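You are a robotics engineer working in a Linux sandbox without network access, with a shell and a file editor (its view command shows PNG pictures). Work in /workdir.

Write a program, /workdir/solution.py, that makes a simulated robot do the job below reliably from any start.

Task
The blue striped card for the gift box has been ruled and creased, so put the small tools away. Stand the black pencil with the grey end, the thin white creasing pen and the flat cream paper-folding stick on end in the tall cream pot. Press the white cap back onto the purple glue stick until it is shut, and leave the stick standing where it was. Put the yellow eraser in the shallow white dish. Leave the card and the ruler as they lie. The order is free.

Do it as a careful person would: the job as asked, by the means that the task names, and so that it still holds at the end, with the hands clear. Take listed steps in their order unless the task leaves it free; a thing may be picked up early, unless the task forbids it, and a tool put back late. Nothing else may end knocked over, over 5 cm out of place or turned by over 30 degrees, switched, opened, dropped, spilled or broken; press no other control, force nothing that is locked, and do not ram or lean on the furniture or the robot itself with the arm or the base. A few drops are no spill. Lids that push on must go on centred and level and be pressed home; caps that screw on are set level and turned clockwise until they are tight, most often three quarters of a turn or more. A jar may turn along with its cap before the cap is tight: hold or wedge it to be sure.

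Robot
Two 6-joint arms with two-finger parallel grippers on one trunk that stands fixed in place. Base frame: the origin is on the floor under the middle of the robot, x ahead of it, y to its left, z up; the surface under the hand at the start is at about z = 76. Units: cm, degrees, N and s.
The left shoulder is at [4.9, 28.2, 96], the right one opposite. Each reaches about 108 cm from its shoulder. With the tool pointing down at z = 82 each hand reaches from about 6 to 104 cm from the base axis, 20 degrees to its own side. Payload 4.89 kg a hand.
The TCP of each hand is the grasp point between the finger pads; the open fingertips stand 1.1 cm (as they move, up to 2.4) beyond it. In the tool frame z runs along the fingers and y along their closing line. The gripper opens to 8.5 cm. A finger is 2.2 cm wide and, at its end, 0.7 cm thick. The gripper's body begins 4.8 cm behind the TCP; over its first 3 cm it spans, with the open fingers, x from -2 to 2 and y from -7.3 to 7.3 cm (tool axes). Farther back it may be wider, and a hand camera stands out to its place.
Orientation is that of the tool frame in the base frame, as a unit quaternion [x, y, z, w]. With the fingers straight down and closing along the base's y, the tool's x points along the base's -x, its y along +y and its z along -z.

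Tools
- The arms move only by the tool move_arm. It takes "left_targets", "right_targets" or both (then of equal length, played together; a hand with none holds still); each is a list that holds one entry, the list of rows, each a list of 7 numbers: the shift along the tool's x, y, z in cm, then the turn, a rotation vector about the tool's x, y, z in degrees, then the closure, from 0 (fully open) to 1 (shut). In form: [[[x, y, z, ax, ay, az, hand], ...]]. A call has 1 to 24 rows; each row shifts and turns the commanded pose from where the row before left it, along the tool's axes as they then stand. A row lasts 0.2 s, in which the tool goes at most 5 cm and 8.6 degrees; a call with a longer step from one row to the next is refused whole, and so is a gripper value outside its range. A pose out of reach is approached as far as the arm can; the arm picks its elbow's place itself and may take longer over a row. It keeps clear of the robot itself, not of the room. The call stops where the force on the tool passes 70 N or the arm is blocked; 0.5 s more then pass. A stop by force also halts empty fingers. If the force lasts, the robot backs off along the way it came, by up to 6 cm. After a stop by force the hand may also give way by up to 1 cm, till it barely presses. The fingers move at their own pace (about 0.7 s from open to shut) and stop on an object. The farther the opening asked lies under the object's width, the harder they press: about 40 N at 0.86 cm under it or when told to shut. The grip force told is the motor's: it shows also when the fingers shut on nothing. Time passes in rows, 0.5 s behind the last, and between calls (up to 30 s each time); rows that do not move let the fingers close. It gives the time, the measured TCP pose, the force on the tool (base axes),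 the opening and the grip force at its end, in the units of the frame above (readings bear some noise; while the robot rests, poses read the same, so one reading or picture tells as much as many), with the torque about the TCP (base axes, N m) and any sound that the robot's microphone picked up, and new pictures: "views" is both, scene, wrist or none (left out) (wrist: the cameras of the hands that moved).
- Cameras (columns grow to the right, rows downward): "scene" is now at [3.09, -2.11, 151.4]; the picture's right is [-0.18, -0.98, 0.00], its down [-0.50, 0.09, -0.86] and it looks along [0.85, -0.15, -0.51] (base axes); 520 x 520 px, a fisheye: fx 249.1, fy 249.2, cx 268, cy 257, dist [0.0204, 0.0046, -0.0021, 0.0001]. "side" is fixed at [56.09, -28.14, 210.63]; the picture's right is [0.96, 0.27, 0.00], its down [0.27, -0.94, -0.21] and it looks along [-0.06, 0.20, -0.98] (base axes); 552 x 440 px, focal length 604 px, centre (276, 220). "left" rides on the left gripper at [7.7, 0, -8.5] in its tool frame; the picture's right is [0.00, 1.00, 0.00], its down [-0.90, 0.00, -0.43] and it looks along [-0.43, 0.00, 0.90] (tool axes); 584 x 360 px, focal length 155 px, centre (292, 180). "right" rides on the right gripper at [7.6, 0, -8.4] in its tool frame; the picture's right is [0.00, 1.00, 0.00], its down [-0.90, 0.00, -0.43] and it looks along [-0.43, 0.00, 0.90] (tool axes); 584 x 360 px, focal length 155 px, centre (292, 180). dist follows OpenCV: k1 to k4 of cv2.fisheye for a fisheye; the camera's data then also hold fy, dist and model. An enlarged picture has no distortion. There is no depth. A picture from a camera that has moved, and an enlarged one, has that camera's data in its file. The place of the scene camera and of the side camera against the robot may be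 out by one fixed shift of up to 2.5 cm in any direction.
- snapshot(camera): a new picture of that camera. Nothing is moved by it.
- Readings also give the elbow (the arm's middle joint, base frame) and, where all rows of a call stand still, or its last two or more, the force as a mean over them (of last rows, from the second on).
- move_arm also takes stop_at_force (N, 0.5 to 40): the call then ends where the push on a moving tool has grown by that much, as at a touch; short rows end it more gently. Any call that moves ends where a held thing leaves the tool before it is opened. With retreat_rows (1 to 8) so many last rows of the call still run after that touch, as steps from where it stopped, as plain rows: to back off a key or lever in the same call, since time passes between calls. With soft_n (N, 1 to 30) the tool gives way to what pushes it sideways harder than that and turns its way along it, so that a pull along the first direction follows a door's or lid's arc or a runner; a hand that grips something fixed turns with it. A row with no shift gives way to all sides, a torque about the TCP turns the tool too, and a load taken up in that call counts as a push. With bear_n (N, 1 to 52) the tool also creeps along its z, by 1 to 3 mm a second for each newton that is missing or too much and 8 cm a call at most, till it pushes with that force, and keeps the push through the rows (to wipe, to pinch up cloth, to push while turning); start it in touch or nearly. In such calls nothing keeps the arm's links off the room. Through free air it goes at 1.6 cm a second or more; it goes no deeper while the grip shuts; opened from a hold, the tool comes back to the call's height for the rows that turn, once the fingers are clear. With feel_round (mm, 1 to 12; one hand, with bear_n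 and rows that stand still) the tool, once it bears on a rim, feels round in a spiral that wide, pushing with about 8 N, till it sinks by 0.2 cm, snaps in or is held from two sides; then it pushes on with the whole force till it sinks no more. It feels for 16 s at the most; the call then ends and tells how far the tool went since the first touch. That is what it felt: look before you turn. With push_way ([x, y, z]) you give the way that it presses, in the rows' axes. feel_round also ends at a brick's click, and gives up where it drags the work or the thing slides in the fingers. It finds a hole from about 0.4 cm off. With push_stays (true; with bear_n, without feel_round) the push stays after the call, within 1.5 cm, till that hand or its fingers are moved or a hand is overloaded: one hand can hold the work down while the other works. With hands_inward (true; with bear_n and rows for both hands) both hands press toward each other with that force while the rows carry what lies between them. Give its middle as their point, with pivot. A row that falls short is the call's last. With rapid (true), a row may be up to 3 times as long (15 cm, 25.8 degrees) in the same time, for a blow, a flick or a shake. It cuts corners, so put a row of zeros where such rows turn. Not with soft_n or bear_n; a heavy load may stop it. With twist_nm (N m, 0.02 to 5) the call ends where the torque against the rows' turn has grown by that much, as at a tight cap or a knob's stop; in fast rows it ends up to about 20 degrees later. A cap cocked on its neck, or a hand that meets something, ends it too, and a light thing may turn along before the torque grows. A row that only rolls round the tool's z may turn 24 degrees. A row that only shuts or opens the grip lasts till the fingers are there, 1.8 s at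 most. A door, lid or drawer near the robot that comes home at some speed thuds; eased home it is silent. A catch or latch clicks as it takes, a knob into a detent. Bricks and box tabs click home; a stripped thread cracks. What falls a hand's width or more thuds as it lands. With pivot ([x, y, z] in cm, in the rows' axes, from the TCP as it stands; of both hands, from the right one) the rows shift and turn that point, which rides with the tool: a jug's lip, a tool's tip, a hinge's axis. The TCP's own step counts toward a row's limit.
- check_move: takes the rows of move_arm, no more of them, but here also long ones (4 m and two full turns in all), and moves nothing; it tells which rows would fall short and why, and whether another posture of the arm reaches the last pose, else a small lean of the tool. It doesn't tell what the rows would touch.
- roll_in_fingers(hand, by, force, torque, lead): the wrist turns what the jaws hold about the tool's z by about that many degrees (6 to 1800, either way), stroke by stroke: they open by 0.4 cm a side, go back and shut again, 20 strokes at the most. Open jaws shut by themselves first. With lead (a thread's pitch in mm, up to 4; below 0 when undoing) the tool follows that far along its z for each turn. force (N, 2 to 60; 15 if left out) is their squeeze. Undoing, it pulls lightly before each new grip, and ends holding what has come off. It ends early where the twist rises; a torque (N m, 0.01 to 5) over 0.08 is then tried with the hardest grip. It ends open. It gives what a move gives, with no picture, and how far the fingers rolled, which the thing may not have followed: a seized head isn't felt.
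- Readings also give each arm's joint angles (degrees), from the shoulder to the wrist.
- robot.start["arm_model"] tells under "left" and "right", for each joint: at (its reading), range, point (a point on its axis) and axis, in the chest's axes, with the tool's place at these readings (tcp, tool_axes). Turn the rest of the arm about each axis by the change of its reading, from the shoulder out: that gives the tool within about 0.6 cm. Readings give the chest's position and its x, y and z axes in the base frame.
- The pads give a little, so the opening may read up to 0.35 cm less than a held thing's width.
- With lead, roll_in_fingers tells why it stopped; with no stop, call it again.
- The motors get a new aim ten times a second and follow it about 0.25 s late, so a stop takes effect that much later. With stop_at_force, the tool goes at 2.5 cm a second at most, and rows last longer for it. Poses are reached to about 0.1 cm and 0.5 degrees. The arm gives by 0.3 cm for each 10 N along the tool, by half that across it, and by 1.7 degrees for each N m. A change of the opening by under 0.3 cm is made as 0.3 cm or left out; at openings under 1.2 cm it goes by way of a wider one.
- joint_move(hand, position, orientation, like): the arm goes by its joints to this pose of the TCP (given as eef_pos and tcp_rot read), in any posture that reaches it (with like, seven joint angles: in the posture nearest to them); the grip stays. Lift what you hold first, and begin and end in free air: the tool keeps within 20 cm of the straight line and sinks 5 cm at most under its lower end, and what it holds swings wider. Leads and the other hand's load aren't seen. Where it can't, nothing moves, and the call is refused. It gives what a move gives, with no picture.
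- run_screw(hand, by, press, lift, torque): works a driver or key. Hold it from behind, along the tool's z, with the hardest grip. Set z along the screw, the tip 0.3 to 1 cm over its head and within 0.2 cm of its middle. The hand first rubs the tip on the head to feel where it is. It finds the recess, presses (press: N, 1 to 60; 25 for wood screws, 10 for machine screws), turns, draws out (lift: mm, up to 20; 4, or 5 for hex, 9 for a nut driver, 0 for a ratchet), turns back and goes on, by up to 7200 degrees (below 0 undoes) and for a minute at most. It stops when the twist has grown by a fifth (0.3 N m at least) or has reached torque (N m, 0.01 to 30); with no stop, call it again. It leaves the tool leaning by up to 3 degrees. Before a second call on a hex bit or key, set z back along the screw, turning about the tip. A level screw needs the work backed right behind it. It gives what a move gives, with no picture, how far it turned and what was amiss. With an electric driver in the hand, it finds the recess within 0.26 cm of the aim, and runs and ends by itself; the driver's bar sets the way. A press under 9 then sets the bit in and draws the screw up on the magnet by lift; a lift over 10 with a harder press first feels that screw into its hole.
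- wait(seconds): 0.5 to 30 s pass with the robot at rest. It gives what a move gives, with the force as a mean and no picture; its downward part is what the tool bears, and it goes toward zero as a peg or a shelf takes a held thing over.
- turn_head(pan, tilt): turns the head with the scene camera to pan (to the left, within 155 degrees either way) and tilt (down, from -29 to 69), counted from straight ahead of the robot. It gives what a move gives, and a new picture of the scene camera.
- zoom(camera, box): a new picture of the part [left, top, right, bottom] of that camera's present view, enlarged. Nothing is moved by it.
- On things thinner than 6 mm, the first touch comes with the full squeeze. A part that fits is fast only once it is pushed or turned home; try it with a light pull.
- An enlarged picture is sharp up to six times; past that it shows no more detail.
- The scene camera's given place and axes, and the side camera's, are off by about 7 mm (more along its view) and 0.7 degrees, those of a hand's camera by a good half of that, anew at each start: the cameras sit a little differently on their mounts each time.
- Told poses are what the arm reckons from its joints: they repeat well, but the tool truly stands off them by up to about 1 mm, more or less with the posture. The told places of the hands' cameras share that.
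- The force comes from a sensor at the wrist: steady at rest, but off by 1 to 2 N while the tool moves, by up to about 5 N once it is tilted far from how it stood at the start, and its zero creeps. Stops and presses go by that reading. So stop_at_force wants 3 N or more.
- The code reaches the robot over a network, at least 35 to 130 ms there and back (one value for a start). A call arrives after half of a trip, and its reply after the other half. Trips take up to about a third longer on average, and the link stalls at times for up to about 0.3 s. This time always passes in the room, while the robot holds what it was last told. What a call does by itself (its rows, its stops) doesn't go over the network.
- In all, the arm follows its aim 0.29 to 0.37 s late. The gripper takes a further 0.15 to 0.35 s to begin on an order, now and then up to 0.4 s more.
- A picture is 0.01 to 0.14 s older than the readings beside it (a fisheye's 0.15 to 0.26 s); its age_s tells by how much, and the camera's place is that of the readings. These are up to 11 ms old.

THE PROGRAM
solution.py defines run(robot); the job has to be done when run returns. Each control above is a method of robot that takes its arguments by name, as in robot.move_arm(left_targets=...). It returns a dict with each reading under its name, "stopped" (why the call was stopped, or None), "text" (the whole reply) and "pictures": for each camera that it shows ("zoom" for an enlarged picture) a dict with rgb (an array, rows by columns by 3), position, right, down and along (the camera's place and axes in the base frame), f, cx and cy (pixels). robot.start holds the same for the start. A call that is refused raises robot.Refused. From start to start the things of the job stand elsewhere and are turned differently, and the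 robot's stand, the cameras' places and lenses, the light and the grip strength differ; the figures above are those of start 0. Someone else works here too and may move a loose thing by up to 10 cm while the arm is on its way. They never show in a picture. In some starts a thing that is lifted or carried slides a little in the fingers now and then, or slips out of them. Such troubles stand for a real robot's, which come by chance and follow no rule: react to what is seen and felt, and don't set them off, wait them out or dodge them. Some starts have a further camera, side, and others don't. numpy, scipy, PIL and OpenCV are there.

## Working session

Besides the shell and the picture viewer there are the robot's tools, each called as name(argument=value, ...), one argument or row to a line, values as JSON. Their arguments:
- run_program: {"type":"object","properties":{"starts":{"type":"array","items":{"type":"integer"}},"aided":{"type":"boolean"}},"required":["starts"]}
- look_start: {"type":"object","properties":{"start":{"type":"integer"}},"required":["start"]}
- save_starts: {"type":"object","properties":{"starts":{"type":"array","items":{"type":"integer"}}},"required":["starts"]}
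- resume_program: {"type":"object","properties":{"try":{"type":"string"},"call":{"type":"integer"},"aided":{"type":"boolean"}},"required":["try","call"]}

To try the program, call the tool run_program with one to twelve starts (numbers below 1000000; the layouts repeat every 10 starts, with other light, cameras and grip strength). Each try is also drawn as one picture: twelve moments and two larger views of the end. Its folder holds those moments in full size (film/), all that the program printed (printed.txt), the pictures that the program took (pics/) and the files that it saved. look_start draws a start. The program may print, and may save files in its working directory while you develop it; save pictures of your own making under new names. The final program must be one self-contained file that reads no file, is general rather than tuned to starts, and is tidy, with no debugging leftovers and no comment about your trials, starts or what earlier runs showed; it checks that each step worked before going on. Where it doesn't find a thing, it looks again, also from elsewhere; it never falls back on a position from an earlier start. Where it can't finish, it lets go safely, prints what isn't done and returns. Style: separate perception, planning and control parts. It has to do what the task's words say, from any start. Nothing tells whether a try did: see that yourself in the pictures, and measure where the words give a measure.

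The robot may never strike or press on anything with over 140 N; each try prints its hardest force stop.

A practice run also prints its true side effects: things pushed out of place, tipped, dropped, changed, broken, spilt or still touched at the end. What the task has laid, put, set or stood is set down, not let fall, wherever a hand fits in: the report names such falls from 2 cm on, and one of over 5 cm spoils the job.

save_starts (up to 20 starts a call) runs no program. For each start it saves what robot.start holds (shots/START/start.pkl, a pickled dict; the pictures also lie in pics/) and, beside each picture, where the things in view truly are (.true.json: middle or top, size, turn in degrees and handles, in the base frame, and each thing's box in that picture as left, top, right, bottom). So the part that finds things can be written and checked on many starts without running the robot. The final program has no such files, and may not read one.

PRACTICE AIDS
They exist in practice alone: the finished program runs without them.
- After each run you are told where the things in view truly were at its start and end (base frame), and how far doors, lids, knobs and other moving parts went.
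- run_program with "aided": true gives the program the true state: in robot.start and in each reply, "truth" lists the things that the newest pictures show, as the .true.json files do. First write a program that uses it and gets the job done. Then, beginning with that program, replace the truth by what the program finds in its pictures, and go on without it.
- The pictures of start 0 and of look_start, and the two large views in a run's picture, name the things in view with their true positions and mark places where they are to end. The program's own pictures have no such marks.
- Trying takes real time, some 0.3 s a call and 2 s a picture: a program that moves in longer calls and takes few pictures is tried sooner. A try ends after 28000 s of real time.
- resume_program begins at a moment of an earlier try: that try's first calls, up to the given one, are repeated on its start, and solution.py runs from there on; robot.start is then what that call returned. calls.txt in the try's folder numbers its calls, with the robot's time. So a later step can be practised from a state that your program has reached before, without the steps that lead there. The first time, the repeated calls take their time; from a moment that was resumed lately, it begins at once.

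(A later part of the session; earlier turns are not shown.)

```bash
cd /workdir; mkdir -p dev; cat > dev/common.py <<'E'
import pickle, json, glob, numpy as np
def load(i):
    s=pickle.load(open(f'/workdir/shots/{i}/start.pkl','rb'))
    T={}
    for f in sorted(glob.glob(f'/workdir/shots/{i}/pics/*.true.json')):
        for t in json.load(open(f))['things']:
            T[(t['name'],tuple(t['centre']))]=t
    return s,list(T.values())
E
python3 - <<'E'
import sys; sys.path.insert(0,'dev')
from common import *
for i in range(20):
    s,T=load(i)
    print('---',i,s['left_eef_pos'],s['right_eef_pos'],s['head pan, tilt'],s['chest position'],{c:(p['rgb'].shape[:2],p['f']) for c,p in s['pictures'].items()}, s['pictures']['scene']['position'])
    for t in sorted(T,key=lambda t:t['name']):
        print('   ',t['name'],t['centre'],t.get('size'),t.get('yaw'),t.get('tilt'),t.get('foot_top_z'))
E
```

```text
--- 0 [62.71, 23.95, 111.43] [52.95, -18.41, 111.49] [-10.3, 30.5] [0.01, -0.01, 95.99] {'scene': ((520, 520), 249.1), 'right': ((360, 584), 155.1), 'left': ((360, 584), 155.1), 'side': ((440, 552), 604.4)} [  3.09  -2.11 151.4 ]
    bead dish [51.9, -30.7, 77.9] [10.4, 10.1, 3.7] 5.0 0 [76.0, 79.7]
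    bonbon charm [70.4, 39.0, 76.3] [3.0, 1.6, 0.6] -117.0 0 [76.0, 76.6]
    brush pot [47.7, 2.2, 80.5] [6.4, 6.2, 9.0] -115.0 0 [76.0, 85.0]
    creasing pen [81.0, -9.4, 76.5] [13.6, 1.2, 1.0] -104.0 0 [76.0, 77.0]
    eraser [66.6, 2.6, 76.5] [4.6, 1.9, 1.1] -148.0 0 [76.0, 77.1]
    gift tag [67.0, -26.0, 76.0] None None None None
    gift tag [66.5, -35.5, 76.0] None None None None
    glue stick [40.9, -3.5, 79.7] [2.1, 2.1, 7.4] 127.0 0 [76.0, 83.4]
    glue stick cap [48.0, 10.0, 77.2] [2.3, 2.3, 2.5] -90.0 0 [76.0, 78.5]
    graphite pencil [72.1, 27.5, 76.4] [15.3, 0.8, 0.7] -134.0 0 [76.0, 76.7]
    paper burnisher [70.7, -11.5, 76.3] [14.3, 2.0, 0.6] 72.0 0 [76.0, 76.6]
    striped card [77.5, 20.4, 76.0] None None None None
--- 1 [46.36, 9.87, 115.38] [65.28, -45.69, 107.56] [-10.6, 66.2] [0.0, -0.02, 96.01] {'scene': ((520, 520), 249.1), 'right': ((360, 584), 155.1), 'left': ((360, 584), 155.1), 'side': ((440, 552), 450.7)} [ -1.46  -1.34 145.25]
    bead dish [55.9, -41.8, 77.9] [10.4, 10.1, 3.7] -54.0 0 [76.0, 79.7]
    brush pot [50.3, -13.2, 80.5] [6.4, 6.2, 9.0] -79.0 0 [76.0, 85.0]
    creasing pen [75.2, -10.0, 76.5] [13.6, 1.2, 1.0] 127.0 0 [76.0, 77.0]
    eraser [71.6, -28.5, 76.5] [4.6, 1.9, 1.1] -144.0 0 [76.0, 77.1]
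    gift tag [66.5, -45.5, 76.0] None None None None
    gift tag [67.0, -36.0, 76.0] None None None None
    glass [96.0, -50.0, 80.3] [6.8, 6.6, 8.5] -90.0 0 [76.0, 84.5]
    glue stick [43.4, -2.5, 79.7] [2.1, 2.1, 7.4] -59.0 0 [76.0, 83.4]
    glue stick cap [48.0, 0.0, 77.2] [2.3, 2.3, 2.5] -90.0 0 [76.0, 78.5]
    gold paint pan [82.0, -58.0, 76.5] [5.8, 5.8, 1.1] -90.0 0 [76.0, 77.1]
    graphite pencil [89.7, 9.3, 76.4] [15.3, 0.8, 0.7] -60.0 0 [76.0, 76.7]
    ink pad [67.5, -58.0, 76.7] [7.8, 5.6, 1.4] -90.0 0 [76.0, 77.4]
    ink pad lid [67.4, -58.0, 77.7] None None None None
    paper burnisher [77.6, -24.4, 76.3] [14.3, 2.0, 0.6] 95.0 0 [76.0, 76.6]
    star stamp [79.0, -48.0, 79.0] [3.6, 3.6, 6.1] -98.0 0 [76.0, 82.1]
    wooden star [82.4, -38.0, 76.2] [8.6, 8.1, 0.5] -90.0 0 [76.0, 76.5]
--- 2 [55.59, 22.55, 113.16] [56.42, -36.19, 108.08] [3.5, 32.8] [0.01, 0.01, 96.0] {'scene': ((520, 520), 249.1), 'right': ((360, 584), 155.1), 'left': ((360, 584), 155.1), 'side': ((440, 552), 450.7)} [  3.08   0.72 150.92]
    bead dish [62.3, -38.1, 77.9] [10.4, 10.1, 3.7] 15.0 0 [76.0, 79.7]
    bonbon charm [75.4, 29.0, 76.3] [3.0, 1.6, 0.6] -117.0 0 [76.0, 76.6]
    brush pot [44.4, 3.3, 80.5] [6.4, 6.2, 9.0] 15.0 0 [76.0, 85.0]
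    creasing pen [66.5, -18.2, 76.5] [13.6, 1.2, 1.0] 0.0 0 [76.0, 77.0]
    eraser [78.3, -5.8, 76.5] [4.6, 1.9, 1.1] -88.0 0 [76.0, 77.1]
    gift tag [72.0, -36.0, 76.0] None None None None
    gift tag [71.5, -45.5, 76.0] None None None None
    glue stick [66.1, 16.1, 79.7] [2.1, 2.1, 7.4] -162.0 0 [76.0, 83.4]
    glue stick cap [53.0, 0.0, 77.2] [2.3, 2.3, 2.5] -90.0 0 [76.0, 78.5]
    graphite pencil [69.1, 11.5, 76.4] [15.3, 0.8, 0.7] -179.0 0 [76.0, 76.7]
    ink pad [72.5, -58.0, 76.7] [7.8, 5.6, 1.4] -90.0 0 [76.0, 77.4]
    ink pad lid [72.4, -58.0, 77.7] None None None None
    paper burnisher [75.0, -25.7, 76.3] [14.3, 2.0, 0.6] -153.0 0 [76.0, 76.6]
    star stamp [84.0, -48.0, 79.0] [3.6, 3.6, 6.1] -98.0 0 [76.0, 82.1]
    wooden star [87.4, -38.0, 76.2] [8.6, 8.1, 0.5] -90.0 0 [76.0, 76.5]
--- 3 [52.09, 20.52, 107.55] [66.56, -22.36, 106.31] [-24.1, 67.7] [-0.02, -0.01, 96.01] {'scene': ((520, 520), 249.1), 'right': ((360, 584), 155.1), 'left': ((360, 584), 155.1), 'side': ((440, 552), 380.4)} [ -2.22  -2.85 145.06]
    bead dish [53.1, -36.3, 77.9] [10.4, 10.1, 3.7] 126.0 0 [76.0, 79.7]
    brush pot [50.1, -4.9, 80.5] [6.4, 6.2, 9.0] -156.0 0 [76.0, 85.0]
    creasing pen [64.8, -13.9, 76.5] [13.6, 1.2, 1.0] -45.0 0 [76.0, 77.0]
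    eraser [88.9, -8.7, 76.5] [4.6, 1.9, 1.1] 43.0 0 [76.0, 77.1]
    gift tag [67.0, -26.0, 76.0] None None None None
    gift tag [66.5, -35.5, 76.0] None None None None
    glue stick [55.5, 21.1, 79.7] [2.1, 2.1, 7.4] -47.0 0 [76.0, 83.4]
    glue stick cap [48.0, 10.0, 77.2] [2.3, 2.3, 2.5] -90.0 0 [76.0, 78.5]
    graphite pencil [76.5, 29.2, 76.4] [15.3, 0.8, 0.7] 158.0 0 [76.0, 76.7]
    ink pad [67.5, -48.0, 76.7] [7.8, 5.6, 1.4] -90.0 0 [76.0, 77.4]
    ink pad lid [67.4, -48.0, 77.7] None None None None
    paper burnisher [70.3, 6.3, 76.3] [14.3, 2.0, 0.6] 10.0 0 [76.0, 76.6]
    star stamp [79.0, -38.0, 79.0] [3.6, 3.6, 6.1] -98.0 0 [76.0, 82.1]
    striped card [77.5, 20.4, 76.0] None None None None
    wooden star [82.4, -28.0, 76.2] [8.6, 8.1, 0.5] -90.0 0 [76.0, 76.5]
    wrapped sweet [93.5, -19.5, 76.6] [4.8, 1.7, 1.2] -105.0 0 [76.0, 77.2]
--- 4 [54.61, 12.61, 115.41] [49.46, -26.25, 114.01] [18.1, 68.8] [-0.01, 0.01, 95.99] {'scene': ((520, 520), 249.1), 'right': ((360, 584), 155.1), 'left': ((360, 584), 155.1), 'side': ((440, 552), 430.3)} [ -2.15   2.11 144.92]
    bead dish [42.6, -26.5, 77.9] [10.4, 10.1, 3.7] 47.0 0 [76.0, 79.7]
    brush pot [54.9, 9.3, 80.5] [6.4, 6.2, 9.0] 45.0 0 [76.0, 85.0]
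    creasing pen [72.7, -13.8, 76.5] [13.6, 1.2, 1.0] 173.0 0 [76.0, 77.0]
    eraser [86.0, -16.3, 76.5] [4.6, 1.9, 1.1] -42.0 0 [76.0, 77.1]
    gift tag [67.0, -31.0, 76.0] None None None None
    gift tag [66.5, -40.5, 76.0] None None None None
    glue stick [65.9, 1.1, 79.7] [2.1, 2.1, 7.4] 112.0 0 [76.0, 83.4]
    glue stick cap [48.0, 5.0, 77.2] [2.3, 2.3, 2.5] -90.0 0 [76.0, 78.5]
    graphite pencil [79.6, 11.2, 76.4] [15.3, 0.8, 0.7] 148.0 0 [76.0, 76.7]
    paper burnisher [73.0, -20.9, 76.3] [14.3, 2.0, 0.6] 25.0 0 [76.0, 76.6]
--- 5 [53.89, 15.67, 116.8] [56.91, -32.25, 111.21] [-32.7, 33.4] [0.01, 0.02, 96.0] {'scene': ((520, 520), 249.1), 'right': ((360, 584), 155.1), 'left': ((360, 584), 155.1), 'side': ((440, 552), 446.6)} [  1.21  -6.3  150.81]
    bead dish [41.7, -13.1, 77.9] [10.4, 10.1, 3.7] -38.0 0 [76.0, 79.7]
    brush pot [66.2, -24.9, 80.5] [6.4, 6.2, 9.0] 78.0 0 [76.0, 85.0]
    creasing pen [75.2, -36.2, 76.5] [13.6, 1.2, 1.0] -80.0 0 [76.0, 77.0]
    eraser [65.9, -9.5, 76.5] [4.6, 1.9, 1.1] 75.0 0 [76.0, 77.1]
    gift tag [67.0, -36.0, 76.0] None None None None
    gift tag [66.5, -45.5, 76.0] None None None None
    glue stick [61.1, -2.5, 79.7] [2.1, 2.1, 7.4] -138.0 0 [76.0, 83.4]
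    glue stick cap [48.0, 0.0, 77.2] [2.3, 2.3, 2.5] -90.0 0 [76.0, 78.5]
    graphite pencil [74.1, 15.9, 76.4] [15.3, 0.8, 0.7] 157.0 0 [76.0, 76.7]
    ink pad [67.5, -58.0, 76.7] [7.8, 5.6, 1.4] -90.0 0 [76.0, 77.4]
    ink pad lid [67.4, -58.0, 77.7] None None None None
    paper burnisher [75.7, -11.2, 76.3] [14.3, 2.0, 0.6] -160.0 0 [76.0, 76.6]
    star stamp [79.0, -48.0, 79.0] [3.6, 3.6, 6.1] -98.0 0 [76.0, 82.1]
    wooden star [82.4, -38.0, 76.2] [8.6, 8.1, 0.5] -90.0 0 [76.0, 76.5]
--- 6 [51.56, 21.99, 113.97] [49.51, -26.36, 110.5] [-20.6, 56.5] [-0.01, 0.0, 96.0] {'scene': ((520, 520), 249.1), 'right': ((360, 584), 155.1), 'left': ((360, 584), 155.1), 'side': ((440, 552), 373.9)} [ -0.29  -3.12 146.61]
    bead dish [56.0, -8.4, 77.9] [10.4, 10.1, 3.7] 3.0 0 [76.0, 79.7]
    bonbon charm [65.4, 34.0, 76.3] [3.0, 1.6, 0.6] -117.0 0 [76.0, 76.6]
    brush pot [53.9, 12.3, 80.5] [6.4, 6.2, 9.0] 102.0 0 [76.0, 85.0]
    creasing pen [69.6, -15.8, 76.5] [13.6, 1.2, 1.0] 40.0 0 [76.0, 77.0]
    eraser [84.1, -32.0, 76.5] [4.6, 1.9, 1.1] -101.0 0 [76.0, 77.1]
    gift tag [62.0, -31.0, 76.0] None None None None
    gift tag [61.5, -40.5, 76.0] None None None None
    glue stick [37.2, 14.9, 79.7] [2.1, 2.1, 7.4] 36.0 0 [76.0, 83.4]
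    glue stick cap [43.0, 5.0, 77.2] [2.3, 2.3, 2.5] -90.0 0 [76.0, 78.5]
    graphite pencil [69.9, 15.9, 76.4] [15.3, 0.8, 0.7] 106.0 0 [76.0, 76.7]
    ink pad lid [62.4, -53.0, 77.7] None None None None
    paper burnisher [73.7, -2.6, 76.3] [14.3, 2.0, 0.6] -36.0 0 [76.0, 76.6]
    star stamp [74.0, -43.0, 79.0] [3.6, 3.6, 6.1] -98.0 0 [76.0, 82.1]
    striped card [72.5, 15.4, 76.0] None None None None
    wooden star [77.4, -33.0, 76.2] [8.6, 8.1, 0.5] -90.0 0 [76.0, 76.5]
--- 7 [60.87, 22.94, 113.57] [50.27, -24.77, 111.92] [-4.1, 59.2] [0.0, -0.0, 96.0] {'scene': ((520, 520), 249.1), 'right': ((360, 584), 155.1), 'left': ((360, 584), 155.1), 'side': ((440, 552), 518.5)} [ -0.18  -0.61 146.2 ]
    bead dish [42.4, -26.1, 77.9] [10.4, 10.1, 3.7] 172.0 0 [76.0, 79.7]
    bonbon charm [65.4, 34.0, 76.3] [3.0, 1.6, 0.6] -117.0 0 [76.0, 76.6]
    brush pot [40.9, -2.7, 80.5] [6.4, 6.2, 9.0] -136.0 0 [76.0, 85.0]
    creasing pen [54.9, -6.6, 76.5] [13.6, 1.2, 1.0] -69.0 0 [76.0, 77.0]
    eraser [77.1, -21.3, 76.5] [4.6, 1.9, 1.1] 97.0 0 [76.0, 77.1]
    gift tag [62.0, -31.0, 76.0] None None None None
    gift tag [61.5, -40.5, 76.0] None None None None
    glue stick [41.2, 34.7, 79.7] [2.1, 2.1, 7.4] 105.0 0 [76.0, 83.4]
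    glue stick cap [43.0, 5.0, 77.2] [2.3, 2.3, 2.5] -90.0 0 [76.0, 78.5]
    graphite pencil [81.7, 7.0, 76.4] [15.3, 0.8, 0.7] -158.0 0 [76.0, 76.7]
    paper burnisher [57.1, -22.7, 76.3] [14.3, 2.0, 0.6] -160.0 0 [76.0, 76.6]
    striped card [72.5, 15.4, 76.0] None None None None
--- 8 [51.33, 22.67, 108.1] [59.82, -27.36, 114.06] [-5.7, 39.4] [-0.0, -0.0, 95.99] {'scene': ((520, 520), 249.1), 'right': ((360, 584), 155.1), 'left': ((360, 584), 155.1), 'side': ((440, 552), 534.5)} [  2.45  -1.1  149.6 ]
    bead dish [42.0, -32.8, 77.9] [10.4, 10.1, 3.7] 151.0 0 [76.0, 79.7]
    bonbon charm [70.4, 39.0, 76.3] [3.0, 1.6, 0.6] -117.0 0 [76.0, 76.6]
    brush pot [47.9, -6.8, 80.5] [6.4, 6.2, 9.0] 55.0 0 [76.0, 85.0]
    creasing pen [64.3, -5.4, 76.5] [13.6, 1.2, 1.0] -101.0 0 [76.0, 77.0]
    eraser [71.0, 6.3, 76.5] [4.6, 1.9, 1.1] -15.0 0 [76.0, 77.1]
    gift tag [67.0, -26.0, 76.0] None None None None
    gift tag [66.5, -35.5, 76.0] None None None None
    glue stick [42.7, 29.3, 79.7] [2.1, 2.1, 7.4] 169.0 0 [76.0, 83.4]
    glue stick cap [48.0, 10.0, 77.2] [2.3, 2.3, 2.5] -90.0 0 [76.0, 78.5]
    graphite pencil [66.0, 22.8, 76.4] [15.3, 0.8, 0.7] 170.0 0 [76.0, 76.7]
    ink pad [67.5, -48.0, 76.7] [7.8, 5.6, 1.4] -90.0 0 [76.0, 77.4]
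    ink pad lid [67.4, -48.0, 77.7] None None None None
    paper burnisher [74.2, -17.7, 76.3] [14.3, 2.0, 0.6] 85.0 0 [76.0, 76.6]
    star stamp [79.0, -38.0, 79.0] [3.6, 3.6, 6.1] -98.0 0 [76.0, 82.1]
    striped card [77.5, 20.4, 76.0] None None None None
    wooden star [82.4, -28.0, 76.2] [8.6, 8.1, 0.5] -90.0 0 [76.0, 76.5]
--- 9 [59.57, 11.15, 106.96] [67.22, -40.22, 106.4] [-3.3, 68.8] [-0.0, -0.02, 96.01] {'scene': ((520, 520), 249.1), 'right': ((360, 584), 155.1), 'left': ((360, 584), 155.1), 'side': ((440, 552), 519.4)} [ -1.82  -0.39 144.93]
    bead dish [38.0, -16.2, 77.9] [10.4, 10.1, 3.7] -98.0 0 [76.0, 79.7]
    bonbon charm [65.4, 29.0, 76.3] [3.0, 1.6, 0.6] -117.0 0 [76.0, 76.6]
    brush pot [43.3, -33.4, 80.5] [6.4, 6.2, 9.0] -141.0 0 [76.0, 85.0]
    creasing pen [64.7, -11.6, 76.5] [13.6, 1.2, 1.0] -63.0 0 [76.0, 77.0]
    eraser [69.5, -34.0, 76.5] [4.6, 1.9, 1.1] -112.0 0 [76.0, 77.1]
    gift tag [62.0, -36.0, 76.0] None None None None
    gift tag [61.5, -45.5, 76.0] None None None None
    glue stick [56.0, 6.9, 79.7] [2.1, 2.1, 7.4] 167.0 0 [76.0, 83.4]
    glue stick cap [43.0, 0.0, 77.2] [2.3, 2.3, 2.5] -90.0 0 [76.0, 78.5]
    graphite pencil [64.8, 0.5, 76.4] [15.3, 0.8, 0.7] 4.0 0 [76.0, 76.7]
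    ink pad [62.5, -58.0, 76.7] [7.8, 5.6, 1.4] -90.0 0 [76.0, 77.4]
    ink pad lid [62.4, -58.0, 77.7] None None None None
    paper burnisher [71.9, -23.0, 76.3] [14.3, 2.0, 0.6] -82.0 0 [76.0, 76.6]
    star stamp [74.0, -48.0, 79.0] [3.6, 3.6, 6.1] -98.0 0 [76.0, 82.1]
    striped card [72.5, 10.4, 76.0] None None None None
    wooden star [77.4, -38.0, 76.2] [8.6, 8.1, 0.5] -90.0 0 [76.0, 76.5]
--- 10 [52.88, 18.66, 111.36] [50.55, -24.23, 112.81] [17.5, 66.8] [0.01, -0.0, 95.99] {'scene': ((520, 520), 249.1), 'right': ((360, 584), 155.1), 'left': ((360, 584), 155.1), 'side': ((440, 552), 436.7)} [ -1.77   2.14 145.16]
    bead dish [51.9, -30.7, 77.9] [10.4, 10.1, 3.7] 5.0 0 [76.0, 79.7]
    bonbon charm [70.4, 39.0, 76.3] [3.0, 1.6, 0.6] -117.0 0 [76.0, 76.6]
    brush pot [47.7, 2.2, 80.5] [6.4, 6.2, 9.0] -115.0 0 [76.0, 85.0]
    creasing pen [81.0, -9.4, 76.5] [13.6, 1.2, 1.0] -104.0 0 [76.0, 77.0]
    eraser [66.6, 2.6, 76.5] [4.6, 1.9, 1.1] -148.0 0 [76.0, 77.1]
    gift tag [67.0, -26.0, 76.0] None None None None
    gift tag [66.5, -35.5, 76.0] None None None None
    glue stick [40.9, -3.5, 79.7] [2.1, 2.1, 7.4] 127.0 0 [76.0, 83.4]
    glue stick cap [48.0, 10.0, 77.2] [2.3, 2.3, 2.5] -90.0 0 [76.0, 78.5]
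    graphite pencil [72.1, 27.5, 76.4] [15.3, 0.8, 0.7] -134.0 0 [76.0, 76.7]
    paper burnisher [70.7, -11.5, 76.3] [14.3, 2.0, 0.6] 72.0 0 [76.0, 76.6]
    striped card [77.5, 20.4, 76.0] None None None None
--- 11 [55.59, 7.1, 109.51] [54.84, -34.28, 114.94] [-16.4, 38.5] [0.01, 0.0, 95.99] {'scene': ((520, 520), 249.1), 'right': ((360, 584), 155.1), 'left': ((360, 584), 155.1), 'side': ((440, 552), 428.8)} [  2.15  -3.16 149.8 ]
    bead dish [55.9, -41.8, 77.9] [10.4, 10.1, 3.7] -54.0 0 [76.0, 79.7]
    bonbon charm [70.4, 29.0, 76.3] [3.0, 1.6, 0.6] -117.0 0 [76.0, 76.6]
    brush pot [50.3, -13.2, 80.5] [6.4, 6.2, 9.0] -79.0 0 [76.0, 85.0]
    creasing pen [75.2, -10.0, 76.5] [13.6, 1.2, 1.0] 127.0 0 [76.0, 77.0]
    eraser [71.6, -28.5, 76.5] [4.6, 1.9, 1.1] -144.0 0 [76.0, 77.1]
    gift tag [67.0, -36.0, 76.0] None None None None
    gift tag [66.5, -45.5, 76.0] None None None None
    glue stick [43.4, -2.5, 79.7] [2.1, 2.1, 7.4] -59.0 0 [76.0, 83.4]
    glue stick cap [48.0, 0.0, 77.2] [2.3, 2.3, 2.5] -90.0 0 [76.0, 78.5]
    graphite pencil [89.7, 9.3, 76.4] [15.3, 0.8, 0.7] -60.0 0 [76.0, 76.7]
    paper burnisher [77.6, -24.4, 76.3] [14.3, 2.0, 0.6] 95.0 0 [76.0, 76.6]
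    striped card [77.5, 10.4, 76.0] None None None None
--- 12 [57.73, 20.12, 114.56] [50.81, -23.56, 108.61] [-15.7, 68.8] [0.01, 0.01, 96.0] {'scene': ((520, 520), 249.1), 'right': ((360, 584), 155.1), 'left': ((360, 584), 155.1), 'side': ((440, 552), 479.7)} [ -2.06  -1.83 144.92]
    bead dish [62.3, -38.1, 77.9] [10.4, 10.1, 3.7] 15.0 0 [76.0, 79.7]
    bonbon charm [75.4, 29.0, 76.3] [3.0, 1.6, 0.6] -117.0 0 [76.0, 76.6]
    brush pot [44.4, 3.3, 80.5] [6.4, 6.2, 9.0] 15.0 0 [76.0, 85.0]
    creasing pen [66.5, -18.2, 76.5] [13.6, 1.2, 1.0] 0.0 0 [76.0, 77.0]
    eraser [78.3, -5.8, 76.5] [4.6, 1.9, 1.1] -88.0 0 [76.0, 77.1]
    gift tag [72.0, -36.0, 76.0] None None None None
    gift tag [71.5, -45.5, 76.0] None None None None
    glue stick [66.1, 16.1, 79.7] [2.1, 2.1, 7.4] -162.0 0 [76.0, 83.4]
    glue stick cap [53.0, 0.0, 77.2] [2.3, 2.3, 2.5] -90.0 0 [76.0, 78.5]
    graphite pencil [69.1, 11.5, 76.4] [15.3, 0.8, 0.7] -179.0 0 [76.0, 76.7]
    paper burnisher [75.0, -25.8, 76.3] [14.3, 2.0, 0.6] -153.0 0 [76.0, 76.6]
--- 13 [60.15, 35.69, 106.6] [54.2, -14.41, 114.9] [-0.6, 43.7] [-0.0, -0.01, 96.0] {'scene': ((520, 520), 249.1), 'right': ((360, 584), 155.1), 'left': ((360, 584), 155.1), 'side': ((440, 552), 398.1)} [ 2.040e+00 -1.200e-01  1.488e+02]
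    bead dish [53.1, -36.3, 77.9] [10.4, 10.1, 3.7] 126.0 0 [76.0, 79.7]
    bonbon charm [70.4, 39.0, 76.3] [3.0, 1.6, 0.6] -117.0 0 [76.0, 76.6]
    brush pot [50.1, -4.9, 80.5] [6.4, 6.2, 9.0] -156.0 0 [76.0, 85.0]
    creasing pen [64.8, -13.9, 76.5] [13.6, 1.2, 1.0] -45.0 0 [76.0, 77.0]
    eraser [88.9, -8.7, 76.5] [4.6, 1.9, 1.1] 43.0 0 [76.0, 77.1]
    gift tag [67.0, -26.0, 76.0] None None None None
    glue stick [55.5, 21.1, 79.7] [2.1, 2.1, 7.4] -47.0 0 [76.0, 83.4]
    glue stick cap [48.0, 10.0, 77.2] [2.3, 2.3, 2.5] -90.0 0 [76.0, 78.5]
    graphite pencil [76.5, 29.2, 76.4] [15.3, 0.8, 0.7] 158.0 0 [76.0, 76.7]
    paper burnisher [70.3, 6.3, 76.3] [14.3, 2.0, 0.6] 11.0 0 [76.0, 76.6]
    red paper [71.0, 60.0, 76.0] None None None None
    striped card [77.5, 20.5, 76.0] None None None None
--- 14 [54.76, 12.14, 113.75] [50.79, -32.29, 109.57] [-18.3, 29.3] [0.0, -0.01, 96.0] {'scene': ((520, 520), 249.1), 'right': ((360, 584), 155.1), 'left': ((360, 584), 155.1), 'side': ((440, 552), 420.6)} [  2.76  -3.75 151.65]
    bead dish [42.6, -26.5, 77.9] [10.4, 10.1, 3.7] 47.0 0 [76.0, 79.7]
    brush pot [54.9, 9.3, 80.5] [6.4, 6.2, 9.0] 45.0 0 [76.0, 85.0]
    creasing pen [72.7, -13.8, 76.5] [13.6, 1.2, 1.0] 173.0 0 [76.0, 77.0]
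    eraser [86.0, -16.3, 76.5] [4.6, 1.9, 1.1] -42.0 0 [76.0, 77.1]
    gift tag [67.0, -31.0, 76.0] None None None None
    gift tag [66.5, -40.5, 76.0] None None None None
    glue stick [65.9, 1.1, 79.7] [2.1, 2.1, 7.4] 112.0 0 [76.0, 83.4]
    glue stick cap [48.0, 5.0, 77.2] [2.3, 2.3, 2.5] -90.0 0 [76.0, 78.5]
    graphite pencil [79.6, 11.2, 76.4] [15.3, 0.8, 0.7] 148.0 0 [76.0, 76.7]
    ink pad [67.5, -53.0, 76.7] [7.8, 5.6, 1.4] -90.0 0 [76.0, 77.4]
    ink pad lid [67.4, -53.0, 77.7] None None None None
    paper burnisher [73.0, -20.9, 76.3] [14.3, 2.0, 0.6] 25.0 0 [76.0, 76.6]
    star stamp [79.0, -43.0, 79.0] [3.6, 3.6, 6.1] -98.0 0 [76.0, 82.1]
    striped card [77.5, 15.5, 76.0] None None None None
--- 15 [60.15, 12.6, 108.2] [59.65, -37.78, 114.38] [-28.4, 46.0] [-0.01, -0.0, 96.02] {'scene': ((520, 520), 249.1), 'right': ((360, 584), 155.1), 'left': ((360, 584), 155.1), 'side': ((440, 552), 435.0)} [  0.51  -4.93 148.38]
    bead dish [41.7, -13.1, 77.9] [10.4, 10.1, 3.7] -38.0 0 [76.0, 79.7]
    bonbon charm [70.4, 29.0, 76.3] [3.0, 1.6, 0.6] -117.0 0 [76.0, 76.6]
    brush pot [66.2, -24.9, 80.5] [6.4, 6.2, 9.0] 78.0 0 [76.0, 85.0]
    creasing pen [75.2, -36.2, 76.5] [13.6, 1.2, 1.0] -80.0 0 [76.0, 77.0]
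    eraser [65.9, -9.5, 76.5] [4.6, 1.9, 1.1] 75.0 0 [76.0, 77.1]
    gift tag [67.0, -36.0, 76.0] None None None None
    gift tag [66.5, -45.5, 76.0] None None None None
    glue stick [61.1, -2.5, 79.7] [2.1, 2.1, 7.4] -138.0 0 [76.0, 83.4]
    glue stick cap [48.0, 0.0, 77.2] [2.3, 2.3, 2.5] -90.0 0 [76.0, 78.5]
    graphite pencil [74.1, 15.9, 76.4] [15.3, 0.8, 0.7] 157.0 0 [76.0, 76.7]
    ink pad [67.5, -58.0, 76.7] [7.8, 5.6, 1.4] -90.0 0 [76.0, 77.4]
    ink pad lid [67.4, -58.0, 77.7] None None None None
    paper burnisher [75.7, -11.2, 76.3] [14.3, 2.0, 0.6] -160.0 0 [76.0, 76.6]
    star stamp [79.0, -48.0, 79.0] [3.6, 3.6, 6.1] -98.0 0 [76.0, 82.1]
    striped card [77.5, 10.4, 76.0] None None None None
    wooden star [82.4, -38.0, 76.2] [8.6, 8.1, 0.5] -90.0 0 [76.0, 76.5]
--- 16 [50.72, 23.83, 116.56] [51.43, -22.28, 107.44] [-22.7, 63.0] [-0.0, -0.0, 95.99] {'scene': ((520, 520), 249.1), 'right': ((360, 584), 155.1), 'left': ((360, 584), 155.1), 'side': ((440, 552), 565.3)} [ -1.39  -3.02 145.66]
    bead dish [56.0, -8.4, 77.9] [10.4, 10.1, 3.7] 3.0 0 [76.0, 79.7]
    bonbon charm [65.4, 34.0, 76.3] [3.0, 1.6, 0.6] -117.0 0 [76.0, 76.6]
    brush pot [53.9, 12.3, 80.5] [6.4, 6.2, 9.0] 102.0 0 [76.0, 85.0]
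    creasing pen [69.6, -15.8, 76.5] [13.6, 1.2, 1.0] 40.0 0 [76.0, 77.0]
    eraser [84.1, -32.0, 76.5] [4.6, 1.9, 1.1] -101.0 0 [76.0, 77.1]
    gift tag [62.0, -31.0, 76.0] None None None None
    gift tag [61.5, -40.5, 76.0] None None None None
    glue stick [37.2, 14.9, 79.7] [2.1, 2.1, 7.4] 36.0 0 [76.0, 83.4]
    glue stick cap [43.0, 5.0, 77.2] [2.3, 2.3, 2.5] -90.0 0 [76.0, 78.5]
    graphite pencil [69.9, 15.9, 76.4] [15.3, 0.8, 0.7] 106.0 0 [76.0, 76.7]
    ink pad [62.5, -53.0, 76.7] [7.8, 5.6, 1.4] -90.0 0 [76.0, 77.4]
    ink pad lid [62.4, -53.0, 77.7] None None None None
    paper burnisher [73.7, -2.6, 76.3] [14.3, 2.0, 0.6] -36.0 0 [76.0, 76.6]
    star stamp [74.0, -43.0, 79.0] [3.6, 3.6, 6.1] -98.0 0 [76.0, 82.1]
    wooden star [77.4, -33.0, 76.2] [8.6, 8.1, 0.5] -90.0 0 [76.0, 76.5]
--- 17 [52.23, 20.32, 108.82] [60.19, -32.43, 106.86] [24.6, 55.6] [0.0, 0.0, 96.0] {'scene': ((520, 520), 249.1), 'right': ((360, 584), 155.1), 'left': ((360, 584), 155.1), 'side': ((440, 552), 407.9)} [ -0.39   3.76 146.76]
    bead dish [42.4, -26.1, 77.9] [10.4, 10.1, 3.7] 172.0 0 [76.0, 79.7]
    bonbon charm [65.4, 34.0, 76.3] [3.0, 1.6, 0.6] -117.0 0 [76.0, 76.6]
    brush pot [40.9, -2.7, 80.5] [6.4, 6.2, 9.0] -136.0 0 [76.0, 85.0]
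    creasing pen [54.9, -6.6, 76.5] [13.6, 1.2, 1.0] -69.0 0 [76.0, 77.0]
    eraser [77.1, -21.3, 76.5] [4.6, 1.9, 1.1] 97.0 0 [76.0, 77.1]
    gift tag [62.0, -31.0, 76.0] None None None None
    gift tag [61.5, -40.5, 76.0] None None None None
    glue stick [41.2, 34.7, 79.7] [2.1, 2.1, 7.4] 105.0 0 [76.0, 83.4]
    glue stick cap [43.0, 5.0, 77.2] [2.3, 2.3, 2.5] -90.0 0 [76.0, 78.5]
    graphite pencil [81.7, 7.0, 76.4] [15.3, 0.8, 0.7] -158.0 0 [76.0, 76.7]
    ink pad [62.5, -53.0, 76.7] [7.8, 5.6, 1.4] -90.0 0 [76.0, 77.4]
    ink pad lid [62.4, -53.0, 77.7] None None None None
    paper burnisher [57.1, -22.7, 76.3] [14.3, 2.0, 0.6] -160.0 0 [76.0, 76.6]
    star stamp [74.0, -43.0, 79.0] [3.6, 3.6, 6.1] -98.0 0 [76.0, 82.1]
    striped card [72.5, 15.4, 76.0] None None None None
    wooden star [77.4, -33.0, 76.2] [8.6, 8.1, 0.5] -90.0 0 [76.0, 76.5]
--- 18 [50.45, 24.43, 110.08] [66.76, -30.11, 106.68] [-17.6, 31.3] [0.02, 0.0, 96.02] {'scene': ((520, 520), 249.1), 'right': ((360, 584), 155.1), 'left': ((360, 584), 155.1), 'side': ((440, 552), 488.5)} [  2.66  -3.57 151.23]
    bead dish [42.0, -32.8, 77.9] [10.4, 10.1, 3.7] 151.0 0 [76.0, 79.7]
    brush pot [47.9, -6.8, 80.5] [6.4, 6.2, 9.0] 55.0 0 [76.0, 85.0]
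    creasing pen [64.3, -5.4, 76.5] [13.6, 1.2, 1.0] -101.0 0 [76.0, 77.0]
    eraser [71.0, 6.3, 76.5] [4.6, 1.9, 1.1] -15.0 0 [76.0, 77.1]
    gift tag [67.0, -26.0, 76.0] None None None None
    gift tag [66.5, -35.5, 76.0] None None None None
    glue stick [42.7, 29.3, 79.7] [2.1, 2.1, 7.4] 169.0 0 [76.0, 83.4]
    glue stick cap [48.0, 10.0, 77.2] [2.3, 2.3, 2.5] -90.0 0 [76.0, 78.5]
    gold paint pan [82.0, -48.0, 76.5] [5.8, 5.8, 1.1] -90.0 0 [76.0, 77.1]
    graphite pencil [66.0, 22.8, 76.4] [15.3, 0.8, 0.7] 170.0 0 [76.0, 76.7]
    ink pad [67.5, -48.0, 76.7] [7.8, 5.6, 1.4] -90.0 0 [76.0, 77.4]
    ink pad lid [67.4, -48.0, 77.7] None None None None
    paper burnisher [74.2, -17.7, 76.3] [14.3, 2.0, 0.6] 85.0 0 [76.0, 76.6]
    star stamp [79.0, -38.0, 79.0] [3.6, 3.6, 6.1] -98.0 0 [76.0, 82.1]
    wooden star [82.4, -28.0, 76.2] [8.6, 8.1, 0.5] -90.0 0 [76.0, 76.5]
    wrapped sweet [94.5, -25.5, 76.6] [4.8, 1.7, 1.2] -15.0 0 [76.0, 77.2]
--- 19 [46.94, 6.81, 115.7] [63.9, -37.45, 111.97] [-35.8, 45.5] [-0.01, -0.0, 96.0] {'scene': ((520, 520), 249.1), 'right': ((360, 584), 155.1), 'left': ((360, 584), 155.1), 'side': ((440, 552), 531.0)} [ -0.16  -6.1  148.47]
    bead dish [38.0, -16.2, 77.9] [10.4, 10.1, 3.7] -98.0 0 [76.0, 79.7]
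    brush pot [43.3, -33.4, 80.5] [6.4, 6.2, 9.0] -141.0 0 [76.0, 85.0]
    creasing pen [64.7, -11.6, 76.5] [13.6, 1.2, 1.0] -63.0 0 [76.0, 77.0]
    eraser [69.5, -34.0, 76.5] [4.6, 1.9, 1.1] -112.0 0 [76.0, 77.1]
    gift tag [62.0, -36.0, 76.0] None None None None
    gift tag [61.5, -45.5, 76.0] None None None None
    glue stick [56.0, 6.9, 79.7] [2.1, 2.1, 7.4] 167.0 0 [76.0, 83.4]
    glue stick cap [43.0, 0.0, 77.2] [2.3, 2.3, 2.5] -90.0 0 [76.0, 78.5]
    gold paint pan [77.0, -58.0, 76.5] [5.8, 5.8, 1.1] -90.0 0 [76.0, 77.1]
    graphite pencil [64.8, 0.5, 76.4] [15.3, 0.8, 0.7] 4.0 0 [76.0, 76.7]
    ink pad [62.5, -58.0, 76.7] [7.8, 5.6, 1.4] -90.0 0 [76.0, 77.4]
    ink pad lid [62.4, -58.0, 77.7] None None None None
    paper burnisher [71.9, -23.0, 76.3] [14.3, 2.0, 0.6] -82.0 0 [76.0, 76.6]
    star stamp [74.0, -48.0, 79.0] [3.6, 3.6, 6.1] -98.0 0 [76.0, 82.1]
    wooden star [77.4, -38.0, 76.2] [8.6, 8.1, 0.5] -90.0 0 [76.0, 76.5]
    wrapped sweet [89.5, -35.5, 76.6] [4.8, 1.7, 1.2] -15.0 0 [76.0, 77.2]
```

```bash
cd /workdir; python3 - <<'E'
import sys; sys.path.insert(0,'dev')
from common import *
from PIL import Image
ims=[load(i)[0]['pictures']['side']['rgb'] for i in range(12)]
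Image.fromarray(np.vstack([np.hstack(ims[k*3:k*3+3]) for k in range(3)])).save('dev/m_side.png')
ims=[load(i)[0]['pictures']['scene']['rgb'] for i in range(12)]
Image.fromarray(np.vstack([np.hstack(ims[k*3:k*3+3]) for k in range(3)])).save('dev/m_scene.png')
E
```

```text
(no output)
```

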